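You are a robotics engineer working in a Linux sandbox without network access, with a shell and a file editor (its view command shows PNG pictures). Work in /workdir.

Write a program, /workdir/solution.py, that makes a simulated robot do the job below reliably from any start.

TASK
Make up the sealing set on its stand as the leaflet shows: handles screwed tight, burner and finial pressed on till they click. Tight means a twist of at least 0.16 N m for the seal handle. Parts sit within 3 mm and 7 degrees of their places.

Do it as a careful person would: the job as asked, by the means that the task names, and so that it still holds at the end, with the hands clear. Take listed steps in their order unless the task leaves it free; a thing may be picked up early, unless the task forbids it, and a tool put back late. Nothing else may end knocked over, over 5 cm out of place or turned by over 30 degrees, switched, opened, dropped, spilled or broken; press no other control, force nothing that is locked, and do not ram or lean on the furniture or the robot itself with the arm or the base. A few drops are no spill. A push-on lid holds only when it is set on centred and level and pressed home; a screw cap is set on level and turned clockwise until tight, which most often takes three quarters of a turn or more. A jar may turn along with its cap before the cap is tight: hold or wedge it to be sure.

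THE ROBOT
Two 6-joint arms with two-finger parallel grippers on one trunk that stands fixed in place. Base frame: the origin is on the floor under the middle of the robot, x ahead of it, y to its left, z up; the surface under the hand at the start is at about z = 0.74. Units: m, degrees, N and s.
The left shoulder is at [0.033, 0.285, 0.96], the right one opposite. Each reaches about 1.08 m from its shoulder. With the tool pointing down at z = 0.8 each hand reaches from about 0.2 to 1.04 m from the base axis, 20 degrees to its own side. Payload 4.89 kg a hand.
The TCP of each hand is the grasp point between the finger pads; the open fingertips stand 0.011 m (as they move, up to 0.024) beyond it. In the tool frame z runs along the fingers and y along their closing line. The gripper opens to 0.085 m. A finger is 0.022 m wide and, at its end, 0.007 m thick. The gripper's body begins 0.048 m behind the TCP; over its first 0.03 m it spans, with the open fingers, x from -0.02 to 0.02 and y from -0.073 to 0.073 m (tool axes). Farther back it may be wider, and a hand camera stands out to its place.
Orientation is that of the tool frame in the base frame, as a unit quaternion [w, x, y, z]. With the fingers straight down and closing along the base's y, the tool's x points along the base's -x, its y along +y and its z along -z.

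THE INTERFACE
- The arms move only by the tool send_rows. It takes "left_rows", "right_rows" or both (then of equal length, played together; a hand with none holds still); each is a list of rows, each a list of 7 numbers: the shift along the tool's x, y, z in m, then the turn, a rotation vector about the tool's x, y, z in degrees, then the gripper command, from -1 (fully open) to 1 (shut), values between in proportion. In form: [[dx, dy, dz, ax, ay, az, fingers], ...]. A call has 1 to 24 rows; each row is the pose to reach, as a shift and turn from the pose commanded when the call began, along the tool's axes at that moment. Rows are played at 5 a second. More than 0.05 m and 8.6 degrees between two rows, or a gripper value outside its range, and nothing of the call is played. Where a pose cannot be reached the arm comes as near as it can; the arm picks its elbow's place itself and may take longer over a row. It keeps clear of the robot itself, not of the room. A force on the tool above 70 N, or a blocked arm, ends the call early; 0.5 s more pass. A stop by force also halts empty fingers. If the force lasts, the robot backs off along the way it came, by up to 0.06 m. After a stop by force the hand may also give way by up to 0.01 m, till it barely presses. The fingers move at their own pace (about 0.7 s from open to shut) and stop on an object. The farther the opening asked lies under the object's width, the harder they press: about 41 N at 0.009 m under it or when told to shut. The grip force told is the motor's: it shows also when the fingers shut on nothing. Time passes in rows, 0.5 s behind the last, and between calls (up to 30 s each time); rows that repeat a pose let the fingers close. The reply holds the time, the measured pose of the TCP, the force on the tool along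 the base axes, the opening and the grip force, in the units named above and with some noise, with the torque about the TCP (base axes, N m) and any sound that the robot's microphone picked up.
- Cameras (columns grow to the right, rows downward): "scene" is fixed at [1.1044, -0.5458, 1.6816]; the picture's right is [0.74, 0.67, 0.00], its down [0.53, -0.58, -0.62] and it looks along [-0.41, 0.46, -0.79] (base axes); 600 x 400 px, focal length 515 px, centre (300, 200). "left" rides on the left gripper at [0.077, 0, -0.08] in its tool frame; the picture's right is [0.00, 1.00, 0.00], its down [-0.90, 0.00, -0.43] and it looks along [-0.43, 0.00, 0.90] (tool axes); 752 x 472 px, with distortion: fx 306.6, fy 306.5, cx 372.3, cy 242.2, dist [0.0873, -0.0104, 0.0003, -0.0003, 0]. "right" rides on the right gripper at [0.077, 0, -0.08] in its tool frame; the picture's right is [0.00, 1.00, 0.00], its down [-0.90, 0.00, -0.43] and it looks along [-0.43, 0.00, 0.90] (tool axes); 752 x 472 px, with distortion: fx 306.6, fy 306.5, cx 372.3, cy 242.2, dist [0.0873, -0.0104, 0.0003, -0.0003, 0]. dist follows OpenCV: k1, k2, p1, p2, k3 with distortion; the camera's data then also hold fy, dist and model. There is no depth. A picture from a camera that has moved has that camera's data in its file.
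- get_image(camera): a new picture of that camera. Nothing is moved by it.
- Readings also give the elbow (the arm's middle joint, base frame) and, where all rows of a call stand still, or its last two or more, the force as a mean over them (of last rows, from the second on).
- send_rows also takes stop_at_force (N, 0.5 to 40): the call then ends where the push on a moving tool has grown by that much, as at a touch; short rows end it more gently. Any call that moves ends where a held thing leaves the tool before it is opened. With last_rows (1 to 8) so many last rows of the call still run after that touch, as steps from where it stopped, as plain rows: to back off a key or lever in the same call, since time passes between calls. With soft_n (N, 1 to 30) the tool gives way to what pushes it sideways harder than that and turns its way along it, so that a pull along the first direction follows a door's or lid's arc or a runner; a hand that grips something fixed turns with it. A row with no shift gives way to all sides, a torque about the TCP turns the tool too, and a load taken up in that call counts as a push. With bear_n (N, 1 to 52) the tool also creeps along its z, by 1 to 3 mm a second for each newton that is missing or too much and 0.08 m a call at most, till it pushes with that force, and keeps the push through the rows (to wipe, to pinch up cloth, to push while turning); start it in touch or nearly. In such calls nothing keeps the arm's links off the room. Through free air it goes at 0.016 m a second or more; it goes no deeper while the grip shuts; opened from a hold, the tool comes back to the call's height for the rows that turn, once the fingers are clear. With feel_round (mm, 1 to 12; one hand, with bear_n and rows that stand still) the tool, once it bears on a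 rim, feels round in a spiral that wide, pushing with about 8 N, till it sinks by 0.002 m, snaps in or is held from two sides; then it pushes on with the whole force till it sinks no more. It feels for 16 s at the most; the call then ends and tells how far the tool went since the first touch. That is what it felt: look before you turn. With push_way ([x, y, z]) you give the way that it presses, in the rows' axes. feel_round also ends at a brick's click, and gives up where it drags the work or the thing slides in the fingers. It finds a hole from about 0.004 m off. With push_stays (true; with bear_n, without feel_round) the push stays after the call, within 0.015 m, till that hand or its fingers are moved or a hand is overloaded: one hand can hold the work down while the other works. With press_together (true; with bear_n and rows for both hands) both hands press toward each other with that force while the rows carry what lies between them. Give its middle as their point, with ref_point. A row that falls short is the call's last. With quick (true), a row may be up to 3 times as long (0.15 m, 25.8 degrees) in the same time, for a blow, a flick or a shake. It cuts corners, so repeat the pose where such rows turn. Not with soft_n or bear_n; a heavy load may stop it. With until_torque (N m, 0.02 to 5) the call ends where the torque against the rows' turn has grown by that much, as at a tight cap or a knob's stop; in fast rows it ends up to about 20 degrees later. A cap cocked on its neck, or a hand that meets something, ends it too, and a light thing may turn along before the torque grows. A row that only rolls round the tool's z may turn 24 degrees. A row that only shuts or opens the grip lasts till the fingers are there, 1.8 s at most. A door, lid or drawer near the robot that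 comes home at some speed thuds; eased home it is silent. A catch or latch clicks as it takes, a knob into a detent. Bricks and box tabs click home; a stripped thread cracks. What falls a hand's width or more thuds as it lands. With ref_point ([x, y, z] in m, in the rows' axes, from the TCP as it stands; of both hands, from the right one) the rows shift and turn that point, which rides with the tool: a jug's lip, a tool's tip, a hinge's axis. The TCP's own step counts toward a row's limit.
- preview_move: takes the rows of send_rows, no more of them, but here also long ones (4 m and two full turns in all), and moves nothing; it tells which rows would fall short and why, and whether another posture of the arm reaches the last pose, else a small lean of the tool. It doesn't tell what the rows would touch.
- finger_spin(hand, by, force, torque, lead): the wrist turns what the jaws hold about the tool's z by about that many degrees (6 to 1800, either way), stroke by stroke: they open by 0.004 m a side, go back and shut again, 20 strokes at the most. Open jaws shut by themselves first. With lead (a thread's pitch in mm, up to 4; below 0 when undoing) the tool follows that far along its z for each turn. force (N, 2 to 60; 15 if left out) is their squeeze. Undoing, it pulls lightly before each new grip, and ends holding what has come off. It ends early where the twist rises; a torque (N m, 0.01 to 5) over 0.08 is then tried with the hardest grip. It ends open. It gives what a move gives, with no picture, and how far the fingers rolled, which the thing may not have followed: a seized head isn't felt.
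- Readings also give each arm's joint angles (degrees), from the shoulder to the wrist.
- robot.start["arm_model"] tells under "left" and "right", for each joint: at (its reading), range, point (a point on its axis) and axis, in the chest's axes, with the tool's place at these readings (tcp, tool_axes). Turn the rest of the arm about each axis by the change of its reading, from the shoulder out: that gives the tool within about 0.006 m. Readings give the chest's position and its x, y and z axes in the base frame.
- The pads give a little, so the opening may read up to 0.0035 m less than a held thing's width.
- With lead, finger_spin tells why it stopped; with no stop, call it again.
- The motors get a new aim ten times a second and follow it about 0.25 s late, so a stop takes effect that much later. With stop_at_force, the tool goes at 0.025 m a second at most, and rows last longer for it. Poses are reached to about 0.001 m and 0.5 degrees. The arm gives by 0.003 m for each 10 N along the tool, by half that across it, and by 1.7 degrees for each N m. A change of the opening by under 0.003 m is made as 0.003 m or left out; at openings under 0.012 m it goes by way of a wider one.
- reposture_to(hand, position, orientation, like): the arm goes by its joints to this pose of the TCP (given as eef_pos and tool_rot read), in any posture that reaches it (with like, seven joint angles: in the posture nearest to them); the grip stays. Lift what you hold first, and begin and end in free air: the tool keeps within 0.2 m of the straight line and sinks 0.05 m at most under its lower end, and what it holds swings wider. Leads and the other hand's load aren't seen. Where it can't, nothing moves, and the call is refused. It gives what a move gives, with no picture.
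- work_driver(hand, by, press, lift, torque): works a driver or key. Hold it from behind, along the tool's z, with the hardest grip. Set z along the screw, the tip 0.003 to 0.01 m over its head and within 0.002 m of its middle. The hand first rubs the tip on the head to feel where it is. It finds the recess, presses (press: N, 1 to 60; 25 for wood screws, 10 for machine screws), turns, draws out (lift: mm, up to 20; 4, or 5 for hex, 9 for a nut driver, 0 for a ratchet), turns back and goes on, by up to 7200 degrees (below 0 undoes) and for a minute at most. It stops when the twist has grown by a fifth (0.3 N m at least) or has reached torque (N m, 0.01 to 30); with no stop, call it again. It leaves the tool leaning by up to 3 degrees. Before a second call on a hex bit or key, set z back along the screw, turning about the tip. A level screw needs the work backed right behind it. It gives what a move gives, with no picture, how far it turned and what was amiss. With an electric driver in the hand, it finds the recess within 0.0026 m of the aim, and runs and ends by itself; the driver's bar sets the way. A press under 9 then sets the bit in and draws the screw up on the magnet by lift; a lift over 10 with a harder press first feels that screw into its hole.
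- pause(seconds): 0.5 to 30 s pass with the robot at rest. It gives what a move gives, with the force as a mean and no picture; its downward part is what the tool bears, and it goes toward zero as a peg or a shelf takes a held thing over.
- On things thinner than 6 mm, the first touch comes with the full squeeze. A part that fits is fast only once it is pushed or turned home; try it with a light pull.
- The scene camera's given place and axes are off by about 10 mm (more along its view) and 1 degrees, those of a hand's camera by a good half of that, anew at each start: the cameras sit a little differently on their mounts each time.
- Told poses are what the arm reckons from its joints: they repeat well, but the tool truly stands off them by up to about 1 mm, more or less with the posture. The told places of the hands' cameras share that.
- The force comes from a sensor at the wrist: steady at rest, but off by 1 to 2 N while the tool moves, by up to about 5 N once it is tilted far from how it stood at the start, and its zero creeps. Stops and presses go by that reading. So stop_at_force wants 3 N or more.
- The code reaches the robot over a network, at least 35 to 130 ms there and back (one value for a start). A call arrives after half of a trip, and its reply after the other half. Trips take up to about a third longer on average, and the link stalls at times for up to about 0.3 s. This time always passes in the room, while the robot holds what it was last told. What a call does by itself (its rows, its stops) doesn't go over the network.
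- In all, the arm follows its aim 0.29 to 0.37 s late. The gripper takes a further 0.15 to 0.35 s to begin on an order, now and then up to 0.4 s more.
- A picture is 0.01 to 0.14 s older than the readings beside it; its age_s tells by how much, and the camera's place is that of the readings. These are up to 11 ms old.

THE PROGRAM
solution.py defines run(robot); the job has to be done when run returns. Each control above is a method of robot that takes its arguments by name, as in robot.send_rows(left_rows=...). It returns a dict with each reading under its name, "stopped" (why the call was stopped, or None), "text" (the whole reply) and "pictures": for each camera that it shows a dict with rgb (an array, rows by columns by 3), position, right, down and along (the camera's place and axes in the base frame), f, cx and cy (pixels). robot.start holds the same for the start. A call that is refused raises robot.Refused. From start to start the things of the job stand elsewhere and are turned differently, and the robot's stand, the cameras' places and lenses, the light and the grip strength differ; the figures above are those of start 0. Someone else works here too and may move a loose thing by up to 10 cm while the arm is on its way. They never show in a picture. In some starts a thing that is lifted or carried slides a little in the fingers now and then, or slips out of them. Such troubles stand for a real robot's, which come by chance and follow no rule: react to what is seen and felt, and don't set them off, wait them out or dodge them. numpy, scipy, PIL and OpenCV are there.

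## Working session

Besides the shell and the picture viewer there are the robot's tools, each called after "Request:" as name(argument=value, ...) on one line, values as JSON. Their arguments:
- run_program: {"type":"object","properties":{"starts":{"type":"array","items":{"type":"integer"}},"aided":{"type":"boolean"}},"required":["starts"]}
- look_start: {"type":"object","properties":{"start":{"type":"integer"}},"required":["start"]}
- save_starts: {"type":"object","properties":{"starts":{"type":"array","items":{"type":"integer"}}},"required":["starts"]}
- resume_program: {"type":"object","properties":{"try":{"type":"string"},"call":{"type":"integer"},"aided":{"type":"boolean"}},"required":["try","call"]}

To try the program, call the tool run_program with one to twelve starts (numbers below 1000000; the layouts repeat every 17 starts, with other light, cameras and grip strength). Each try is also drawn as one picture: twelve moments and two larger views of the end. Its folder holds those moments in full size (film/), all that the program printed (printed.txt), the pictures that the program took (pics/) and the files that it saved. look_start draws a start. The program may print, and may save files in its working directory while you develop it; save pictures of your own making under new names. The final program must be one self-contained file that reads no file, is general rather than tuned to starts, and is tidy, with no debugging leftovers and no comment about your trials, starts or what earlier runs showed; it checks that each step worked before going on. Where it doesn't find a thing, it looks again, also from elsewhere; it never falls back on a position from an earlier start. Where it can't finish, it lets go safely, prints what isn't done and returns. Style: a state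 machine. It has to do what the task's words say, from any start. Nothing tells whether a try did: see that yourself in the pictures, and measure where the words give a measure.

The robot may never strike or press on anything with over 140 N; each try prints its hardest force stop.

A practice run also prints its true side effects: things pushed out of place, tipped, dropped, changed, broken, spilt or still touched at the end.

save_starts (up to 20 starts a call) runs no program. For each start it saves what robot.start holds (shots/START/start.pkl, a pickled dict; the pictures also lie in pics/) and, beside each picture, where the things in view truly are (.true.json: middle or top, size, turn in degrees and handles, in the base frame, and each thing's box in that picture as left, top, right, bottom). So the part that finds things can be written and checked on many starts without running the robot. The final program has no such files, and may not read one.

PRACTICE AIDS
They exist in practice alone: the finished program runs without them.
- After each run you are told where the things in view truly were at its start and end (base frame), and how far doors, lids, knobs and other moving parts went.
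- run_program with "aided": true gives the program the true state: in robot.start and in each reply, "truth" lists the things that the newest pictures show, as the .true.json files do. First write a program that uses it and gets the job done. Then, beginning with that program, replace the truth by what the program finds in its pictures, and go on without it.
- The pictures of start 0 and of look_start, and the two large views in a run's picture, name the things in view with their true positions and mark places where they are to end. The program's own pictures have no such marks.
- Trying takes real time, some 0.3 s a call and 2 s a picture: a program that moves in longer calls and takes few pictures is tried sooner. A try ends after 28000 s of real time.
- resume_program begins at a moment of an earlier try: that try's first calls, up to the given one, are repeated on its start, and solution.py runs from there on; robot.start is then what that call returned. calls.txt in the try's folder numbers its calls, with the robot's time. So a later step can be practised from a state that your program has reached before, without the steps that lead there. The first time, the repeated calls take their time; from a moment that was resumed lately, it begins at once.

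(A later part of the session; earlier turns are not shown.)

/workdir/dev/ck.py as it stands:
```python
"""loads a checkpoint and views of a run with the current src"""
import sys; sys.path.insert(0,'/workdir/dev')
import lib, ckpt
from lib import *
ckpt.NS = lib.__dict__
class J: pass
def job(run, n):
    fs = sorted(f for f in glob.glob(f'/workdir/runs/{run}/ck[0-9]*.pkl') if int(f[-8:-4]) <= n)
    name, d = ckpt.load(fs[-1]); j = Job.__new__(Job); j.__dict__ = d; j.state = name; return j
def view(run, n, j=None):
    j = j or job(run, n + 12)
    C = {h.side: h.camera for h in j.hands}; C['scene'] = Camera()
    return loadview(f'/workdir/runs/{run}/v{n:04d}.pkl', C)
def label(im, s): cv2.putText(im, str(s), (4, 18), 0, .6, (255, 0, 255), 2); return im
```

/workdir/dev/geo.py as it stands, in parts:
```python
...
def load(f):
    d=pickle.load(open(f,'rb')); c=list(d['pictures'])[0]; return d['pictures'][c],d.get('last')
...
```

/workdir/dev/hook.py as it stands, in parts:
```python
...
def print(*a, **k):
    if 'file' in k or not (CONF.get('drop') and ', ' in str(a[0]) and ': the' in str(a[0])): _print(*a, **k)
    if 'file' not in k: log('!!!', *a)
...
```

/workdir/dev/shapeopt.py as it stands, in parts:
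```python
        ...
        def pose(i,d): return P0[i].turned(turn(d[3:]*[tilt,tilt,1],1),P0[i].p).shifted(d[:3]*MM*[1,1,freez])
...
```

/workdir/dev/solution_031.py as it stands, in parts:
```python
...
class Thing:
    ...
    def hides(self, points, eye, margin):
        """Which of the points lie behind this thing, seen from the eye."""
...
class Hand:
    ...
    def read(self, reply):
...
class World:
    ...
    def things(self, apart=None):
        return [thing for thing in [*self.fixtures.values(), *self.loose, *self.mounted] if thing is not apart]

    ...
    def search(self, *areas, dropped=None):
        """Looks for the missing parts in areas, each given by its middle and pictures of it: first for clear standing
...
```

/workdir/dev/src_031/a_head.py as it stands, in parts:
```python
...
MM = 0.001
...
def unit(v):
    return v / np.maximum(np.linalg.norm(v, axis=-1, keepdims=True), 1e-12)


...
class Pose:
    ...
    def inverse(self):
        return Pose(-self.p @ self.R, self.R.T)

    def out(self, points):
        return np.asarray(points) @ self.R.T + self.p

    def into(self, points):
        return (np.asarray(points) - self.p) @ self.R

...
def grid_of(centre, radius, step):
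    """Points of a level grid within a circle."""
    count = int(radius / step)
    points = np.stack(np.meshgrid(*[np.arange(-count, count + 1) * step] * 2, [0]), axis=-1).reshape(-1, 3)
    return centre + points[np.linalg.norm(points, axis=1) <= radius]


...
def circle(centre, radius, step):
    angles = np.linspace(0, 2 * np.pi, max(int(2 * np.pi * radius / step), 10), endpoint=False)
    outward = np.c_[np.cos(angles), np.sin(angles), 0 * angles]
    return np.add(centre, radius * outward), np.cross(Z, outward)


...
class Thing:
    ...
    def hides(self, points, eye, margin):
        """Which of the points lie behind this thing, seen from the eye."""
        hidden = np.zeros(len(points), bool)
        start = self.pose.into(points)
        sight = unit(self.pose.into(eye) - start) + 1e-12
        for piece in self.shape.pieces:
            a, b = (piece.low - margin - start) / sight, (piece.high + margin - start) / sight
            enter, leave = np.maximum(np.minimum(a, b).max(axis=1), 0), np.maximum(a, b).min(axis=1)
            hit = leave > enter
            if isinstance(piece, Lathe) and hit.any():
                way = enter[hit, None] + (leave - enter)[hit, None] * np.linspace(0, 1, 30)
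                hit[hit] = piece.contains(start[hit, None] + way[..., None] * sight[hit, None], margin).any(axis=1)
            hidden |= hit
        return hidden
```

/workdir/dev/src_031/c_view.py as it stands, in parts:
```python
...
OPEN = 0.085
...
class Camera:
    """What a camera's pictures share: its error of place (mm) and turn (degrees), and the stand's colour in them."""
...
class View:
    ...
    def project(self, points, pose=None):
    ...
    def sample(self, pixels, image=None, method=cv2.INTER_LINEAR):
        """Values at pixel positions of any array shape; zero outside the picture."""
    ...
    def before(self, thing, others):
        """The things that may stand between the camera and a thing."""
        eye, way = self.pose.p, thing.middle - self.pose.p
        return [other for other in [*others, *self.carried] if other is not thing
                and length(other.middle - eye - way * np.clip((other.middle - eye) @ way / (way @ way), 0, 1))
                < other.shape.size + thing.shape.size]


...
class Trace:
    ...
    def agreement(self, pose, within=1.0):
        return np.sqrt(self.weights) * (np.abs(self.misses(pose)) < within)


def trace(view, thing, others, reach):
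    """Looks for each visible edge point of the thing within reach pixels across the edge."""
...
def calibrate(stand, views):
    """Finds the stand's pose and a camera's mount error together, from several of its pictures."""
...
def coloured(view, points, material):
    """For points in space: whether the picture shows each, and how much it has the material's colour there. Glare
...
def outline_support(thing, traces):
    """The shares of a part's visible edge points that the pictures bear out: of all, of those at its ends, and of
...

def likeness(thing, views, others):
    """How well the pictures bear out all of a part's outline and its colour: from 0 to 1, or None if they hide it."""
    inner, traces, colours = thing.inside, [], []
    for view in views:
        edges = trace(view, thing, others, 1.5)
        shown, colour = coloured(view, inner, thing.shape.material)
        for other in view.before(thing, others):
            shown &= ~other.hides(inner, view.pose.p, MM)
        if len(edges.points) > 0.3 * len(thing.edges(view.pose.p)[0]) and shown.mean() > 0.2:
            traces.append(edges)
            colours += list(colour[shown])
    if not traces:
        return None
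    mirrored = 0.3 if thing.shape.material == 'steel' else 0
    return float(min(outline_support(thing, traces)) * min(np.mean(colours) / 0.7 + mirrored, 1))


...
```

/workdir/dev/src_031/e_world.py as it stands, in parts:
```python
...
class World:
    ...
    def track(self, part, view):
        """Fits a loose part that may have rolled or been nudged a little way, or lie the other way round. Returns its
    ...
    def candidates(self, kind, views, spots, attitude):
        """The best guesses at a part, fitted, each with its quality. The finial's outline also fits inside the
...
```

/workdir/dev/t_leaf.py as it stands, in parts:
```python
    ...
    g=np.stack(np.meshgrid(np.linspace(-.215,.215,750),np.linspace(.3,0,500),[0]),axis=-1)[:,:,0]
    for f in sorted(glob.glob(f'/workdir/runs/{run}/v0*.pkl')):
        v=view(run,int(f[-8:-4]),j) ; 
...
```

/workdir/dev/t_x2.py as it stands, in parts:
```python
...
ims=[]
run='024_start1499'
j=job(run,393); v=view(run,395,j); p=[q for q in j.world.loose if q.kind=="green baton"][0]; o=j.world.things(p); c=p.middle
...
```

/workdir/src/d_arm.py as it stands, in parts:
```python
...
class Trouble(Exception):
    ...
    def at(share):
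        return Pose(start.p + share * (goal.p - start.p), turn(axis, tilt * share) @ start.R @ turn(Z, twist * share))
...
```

View /workdir/dev/img/t.png

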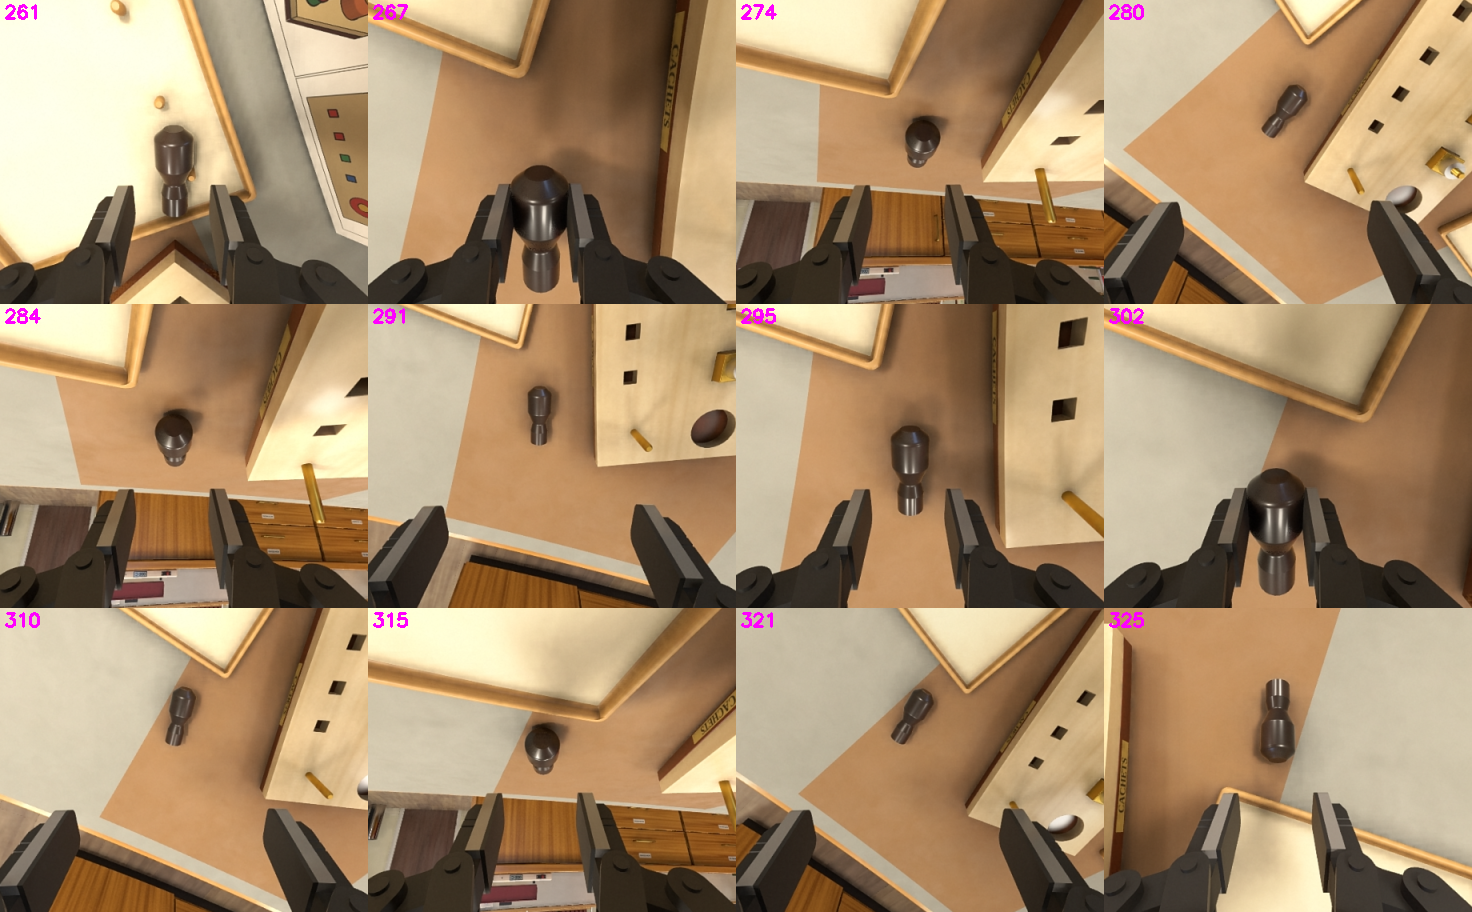

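```bash
cd /workdir && cat runs/031_start69898/pics/274_right.json | tr -d ' \n' | cut -c1-600; echo; ls runs/031_start69898/pics | grep png | head -22 | tr '\n' ' '; cat > dev/plain.py <<'EOF'
"""views rebuilt from the png/json pictures of a plain run"""
from ck import *
import json
def pview(run,n,cam,opening=OPEN):
    f=glob.glob(f'/workdir/runs/{run}/pics/{n:03d}_*.png')[0]; d=json.load(open(f[:-3]+'json'))
    d['rgb']=cv2.imread(f)[...,::-1].copy(); d.setdefault('f',d.get('fx'))
    told=Pose(d['position'],np.c_[d['right'],d['down'],d['along']])
    mount=Pose((.0772,0,-.079),np.c_[[0,1,0],[-.9028,0,-.4301],[-.4301,0,.9028]])
    return View(d,cam,told@mount.inverse(),opening)
EOF
```

```text
{"position":[0.6754,-0.2329,0.8419],"right":[-0.3441,0.939,-0.0025],"down":[0.3742,0.1395,0.9168],"along":[0.8612,0.3145,-0.3993],"f":306.6,"cx":372.3,"cy":242.2,"fy":306.5,"dist":[0.0873,-0.0104,0.0003,-0.0003,0],"model":"radial","age_s":0.041}

000_left.png 000_right.png 000_scene.png 001_scene.png 002_left.png 003_right.png 009_right.png 011_right.png 014_right.png 016_right.png 019_right.png 020_scene.png 022_right.png 024_right.png 027_right.png 031_left.png 033_left.png 036_left.png 038_left.png 040_left.png 041_scene.png 043_left.png 
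```

```bash
cd /workdir/dev && cat > t_end.py <<'EOF'
from plain import *
run='031_start69898'; cam=Camera(); W=job(*__import__('t_lay').runs[11]).world; W.loose=[]
print(calibrate(W.stand,[pview(run,n,cam) for n in (11,14,16,19)]),cam.mount.round(1),cam.wood)
tiles=[]
for looks,ns in (((278,280,282),(274,284,295)),((308,310,312),(315,325))):
    views=[pview(run,n,cam) for n in looks]
    spots=grid_of(np.array([.83,-.2,.74]),.12,2*MM)
    q,p=max(W.candidates('handle',views,spots,'lying'),key=lambda e:e[0]); print('found',round(q,2),p.pose.p.round(3))
    for n in ns:
        v=pview(run,n,cam,.037); s=p.at(p.pose); like=W.track(s,v)
        tr=trace(v,s,[],1.5); shown,col=coloured(v,s.inside,'dark wood')
        rgb=v.sample(v.project(s.inside)); r,g,b=np.log((rgb+10)/(cam.wood+10)).T
        print(n,round(like,2),np.round(outline_support(s,[tr]),2),'colour',col.mean().round(2),'warm',np.percentile(r-g,[10,50,90]).round(2),'cool',np.percentile(b-g,[10,50,90]).round(2),'d',((s.pose.p-p.pose.p)*1e3).round(1))
        c=v.project(s.middle).astype(int); z=4; im=cv2.resize(v.image[c[1]-55:c[1]+55,c[0]-35:c[0]+35,::-1].copy(),None,fx=z,fy=z,interpolation=cv2.INTER_CUBIC)
        for px,a in zip(v.project(s.pose.out(tr.points)),tr.agreement(s.pose)):
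            cv2.circle(im,tuple(((px-c+[35,55]+.5)*z).astype(int)),2,(0,255,0) if a>.5 else (0,0,255),-1)
        tiles.append(label(im,n))
cv2.imwrite('img/t.png',np.hstack(tiles))
EOF
python t_end.py
```

```text
True [ 3.  -1.4  1.9  0.2  0.2  0.1] [264.5  226.03 167.37]
found 0.85 [ 0.89 -0.15  0.75]
274 0.0 [0.9  0.95 0.89] colour 0.92 warm [-0.04  0.05  0.18] cool [0.02 0.11 0.17] d [2.1 0.6 0. ]
284 0.44 [0.46 0.34 0.55] colour 0.79 warm [-0.06  0.05  0.2 ] cool [-0.05  0.11  0.19] d [-7.6  3.4  0. ]
295 1.0 [1. 1. 1.] colour 0.93 warm [-0.05  0.05  0.13] cool [0.02 0.11 0.19] d [0.3 0.2 0. ]
found 0.88 [ 0.89 -0.21  0.75]
315 0.0 [0.49 0.53 0.37] colour 0.86 warm [-0.08  0.04  0.15] cool [-0.06  0.11  0.19] d [-1.3  0.4  0. ]
325 0.99 [0.99 1.   1.  ] colour 0.98 warm [-0.04  0.05  0.13] cool [0.05 0.11 0.17] d [0.7 0.4 0. ]
```

View /workdir/dev/img/t.png

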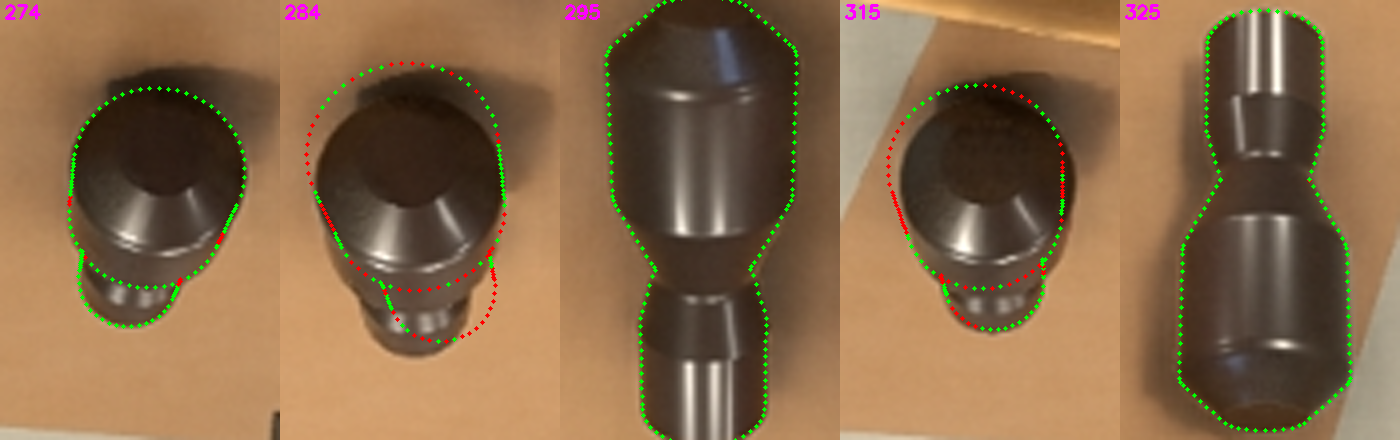

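```bash
cd /workdir && python - <<'EOF'
def rep(p,a,b):
    s=open(p).read(); assert s.count(a)==1,a
    open(p,'w').write(s.replace(a,b))
f='src/c_view.py'
rep(f,'''    """How well the pictures bear out all of a part's outline and its colour: from 0 to 1, or None if they hide it."""
    inner, traces, colours = thing.inside, [], []
    for view in views:
        edges = trace(view, thing, others, 1.5)
''','''    """How well the pictures bear out all of a part's outline and its colour: from 0 to 1, or None if they hide it.
    A part seen end-on hides most of its edges itself, and is in sight all the same."""
    inner, traces, colours = thing.inside, [], []
    for view in views:
        edges = trace(view, thing, others, 1.5)
        exposed = ~thing.hides(thing.edges(view.pose.p)[0], view.pose.p, -0.45 * MM)
''')
rep(f,'''> 0.3 * len(thing.edges(view.pose.p)[0]) and shown''','''> min(0.3 * len(exposed), 0.6 * exposed.sum()) and shown''')
EOF
cd dev && python t_end.py | cut -c1-60 && cat > t_like.py <<'EOF'
"""old against new likeness on the parts of recorded pictures"""
from ck import *
import re
src=open('/workdir/dev/src_031/c_view.py').read(); exec(re.search(r'def likeness.*?\n\n\n',src,re.S).group(0).replace('def likeness','def old_likeness'))
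tot=0; diff=[]
for run in ['028_start536952','028_start2013','028_start2016','028_start2019','024_start1496','024_start1499','024_start1505','024_start1511']:
    for f in sorted(glob.glob(f'/workdir/runs/{run}/v0*.pkl'))[24:]:
        n=int(f[-8:-4]); j=job(run,n-1); v=view(run,n,j); W=j.world
        if j.held is not None or j.state=='find': continue
        for p in W.loose+W.mounted:
            a,b=old_likeness(p,[v],W.things(p)),likeness(p,[v],W.things(p)); tot+=1
            if a!=b: diff.append((p.kind,a,b))
print(tot,'checks;',len(diff),'differ',Counter(d[0] for d in diff),'old all None:',all(d[1] is None for d in diff))
print(np.round(sorted(d[2] for d in diff),2))
EOF
timeout 550 python t_like.py
```

```text
True [ 3.  -1.4  1.9  0.2  0.2  0.1] [264.5  226.03 167.37]
found 0.85 [ 0.89 -0.15  0.75]
274 0.0 [0.9  0.95 0.89] colour 0.92 warm [-0.04  0.05  0.18
284 0.44 [0.46 0.34 0.55] colour 0.79 warm [-0.06  0.05  0.2
295 1.0 [1. 1. 1.] colour 0.93 warm [-0.05  0.05  0.13] cool
found 0.88 [ 0.89 -0.21  0.75]
315 0.0 [0.49 0.53 0.37] colour 0.86 warm [-0.08  0.04  0.15
325 0.99 [0.99 1.   1.  ] colour 0.98 warm [-0.04  0.05  0.1
8017 checks; 0 differ Counter() old all None: True
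[]
```

```bash
cd /workdir/dev && head -12 lib.py | cut -c1-200; python - <<'EOF'
s=open('t_end.py').read()
s=s.replace("        c=v.project","""        e=s.edges(v.pose.p)[0]; oth=W.things(s)
        print('   edges',len(e),'exposed',(~s.hides(e,v.pose.p,-.45*MM)).sum(),'traced alone',len(tr.points),'with others',len(trace(v,s,oth,1.5).points),[(o.kind,o.hides(s.inside,v.pose.p,MM).mean().round(2)) for o in v.before(s,oth)])
        c=v.project""")
open('t_end.py','w').write(s)
EOF
python t_end.py | grep edges
```

```text
"""dev helper: loads src/*.py into one namespace"""
import glob,pickle,json,os,time,sys
os.environ['OPENBLAS_NUM_THREADS']=os.environ['OMP_NUM_THREADS']='1'
exec(compile(''.join(open(f).read() for f in sorted(glob.glob('/workdir/src/*.py'))),'/workdir/dev/_all.py','exec'))
open('/workdir/dev/_all.py','w').write(''.join(open(f).read() for f in sorted(glob.glob('/workdir/src/*.py'))))
np.set_printoptions(precision=2,suppress=True,linewidth=200)
BLUR=[float(os.environ.get('BLUR',0))]
def cameras(c=None):
    C={'scene':Camera(),'left':Camera(),'right':Camera()}
    for k in (c or {}): C[k].mount,C[k].wood=c[k]
    return C
def loadview(f,C):
   edges 147 exposed 121 traced alone 121 with others 23 [('stand', np.float64(0.0)), ('seal tray', np.float64(0.0)), ('leaflet', np.float64(0.98))]
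   edges 146 exposed 125 traced alone 125 with others 44 [('stand', np.float64(0.0)), ('seal tray', np.float64(0.0)), ('leaflet', np.float64(0.71))]
   edges 138 exposed 138 traced alone 138 with others 138 [('stand', np.float64(0.0))]
   edges 148 exposed 121 traced alone 121 with others 18 [('seal tray', np.float64(0.0)), ('leaflet', np.float64(1.0))]
   edges 135 exposed 135 traced alone 135 with others 135 [('seal tray', np.float64(0.0))]
```

```bash
cd /workdir && cp dev/src_031/c_view.py src/c_view.py && python - <<'EOF'
def rep(p,a,b):
    s=open(p).read(); assert s.count(a)==1,a
    open(p,'w').write(s.replace(a,b))
f='src/a_head.py'
rep(f,'''        sight = unit(self.pose.into(eye) - start) + 1e-12
''','''        sight, to_eye = unit(self.pose.into(eye) - start) + 1e-12, np.linalg.norm(eye - points, axis=1)
''')
rep(f,'''            hit = leave > enter
''','''            hit = np.minimum(leave, to_eye) > enter
''')
EOF
cd dev && python t_end.py | grep -v edges | cut -c1-40,90-; cd .. && dev/build.sh final; diff solution.py dev/solution_031.py; awk 'length>120' solution.py; python dev/unused.py | grep -v '^def'; python - <<'EOF'
import numpy as np,glob
used={int(d.split('start')[-1].split('_')[0]) for d in glob.glob('runs/*_start*')}
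rng=np.random.default_rng(32); out=[]
for L in (11,2,4,6,9,15,7,0,5,10,12,16):
    s=int(rng.integers(200,58000))*17+L; assert s not in used; out.append(s)
print(out)
import solution as S
t=S.Thing('handle',S.Pose()); print(t.hides(np.zeros((0,3)),np.ones(3),0))
EOF
```

```text
True [ 3.  -1.4  1.9  0.2  0.2  0.1] [26
found 0.85 [ 0.89 -0.15  0.75]
274 0.96 [0.96 0.97 0.98] colour 0.91 wa.3 1.1 0. ]
284 0.93 [0.93 0.97 0.95] colour 0.83 wa [2.3 1.1 0. ]
295 1.0 [1. 1. 1.] colour 0.93 warm [-0.0. ]
found 0.88 [ 0.89 -0.21  0.75]
315 0.9 [0.95 0.9  0.98] colour 0.87 war[2.5 1.4 0. ]
325 0.99 [0.99 1.   1.  ] colour 0.98 wa.7 0.4 0. ]
2244 solution.py
295c295
<         sight, to_eye = unit(self.pose.into(eye) - start) + 1e-12, np.linalg.norm(eye - points, axis=1)
---
>         sight = unit(self.pose.into(eye) - start) + 1e-12
299c299
<             hit = np.minimum(leave, to_eye) > enter
---
>             hit = leave > enter
undefined set()
[866229, 160856, 847624, 565664, 419399, 373981, 281493, 320705, 645784, 678072, 352779, 958731]
[]
```

```bash
cd /workdir && rm -rf __pycache__ && cp solution.py dev/solution_032.py && cp -r src dev/src_032 && md5sum solution.py
```

```text
ec81d0880b7a0aba303e988db16dd45a  solution.py
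```

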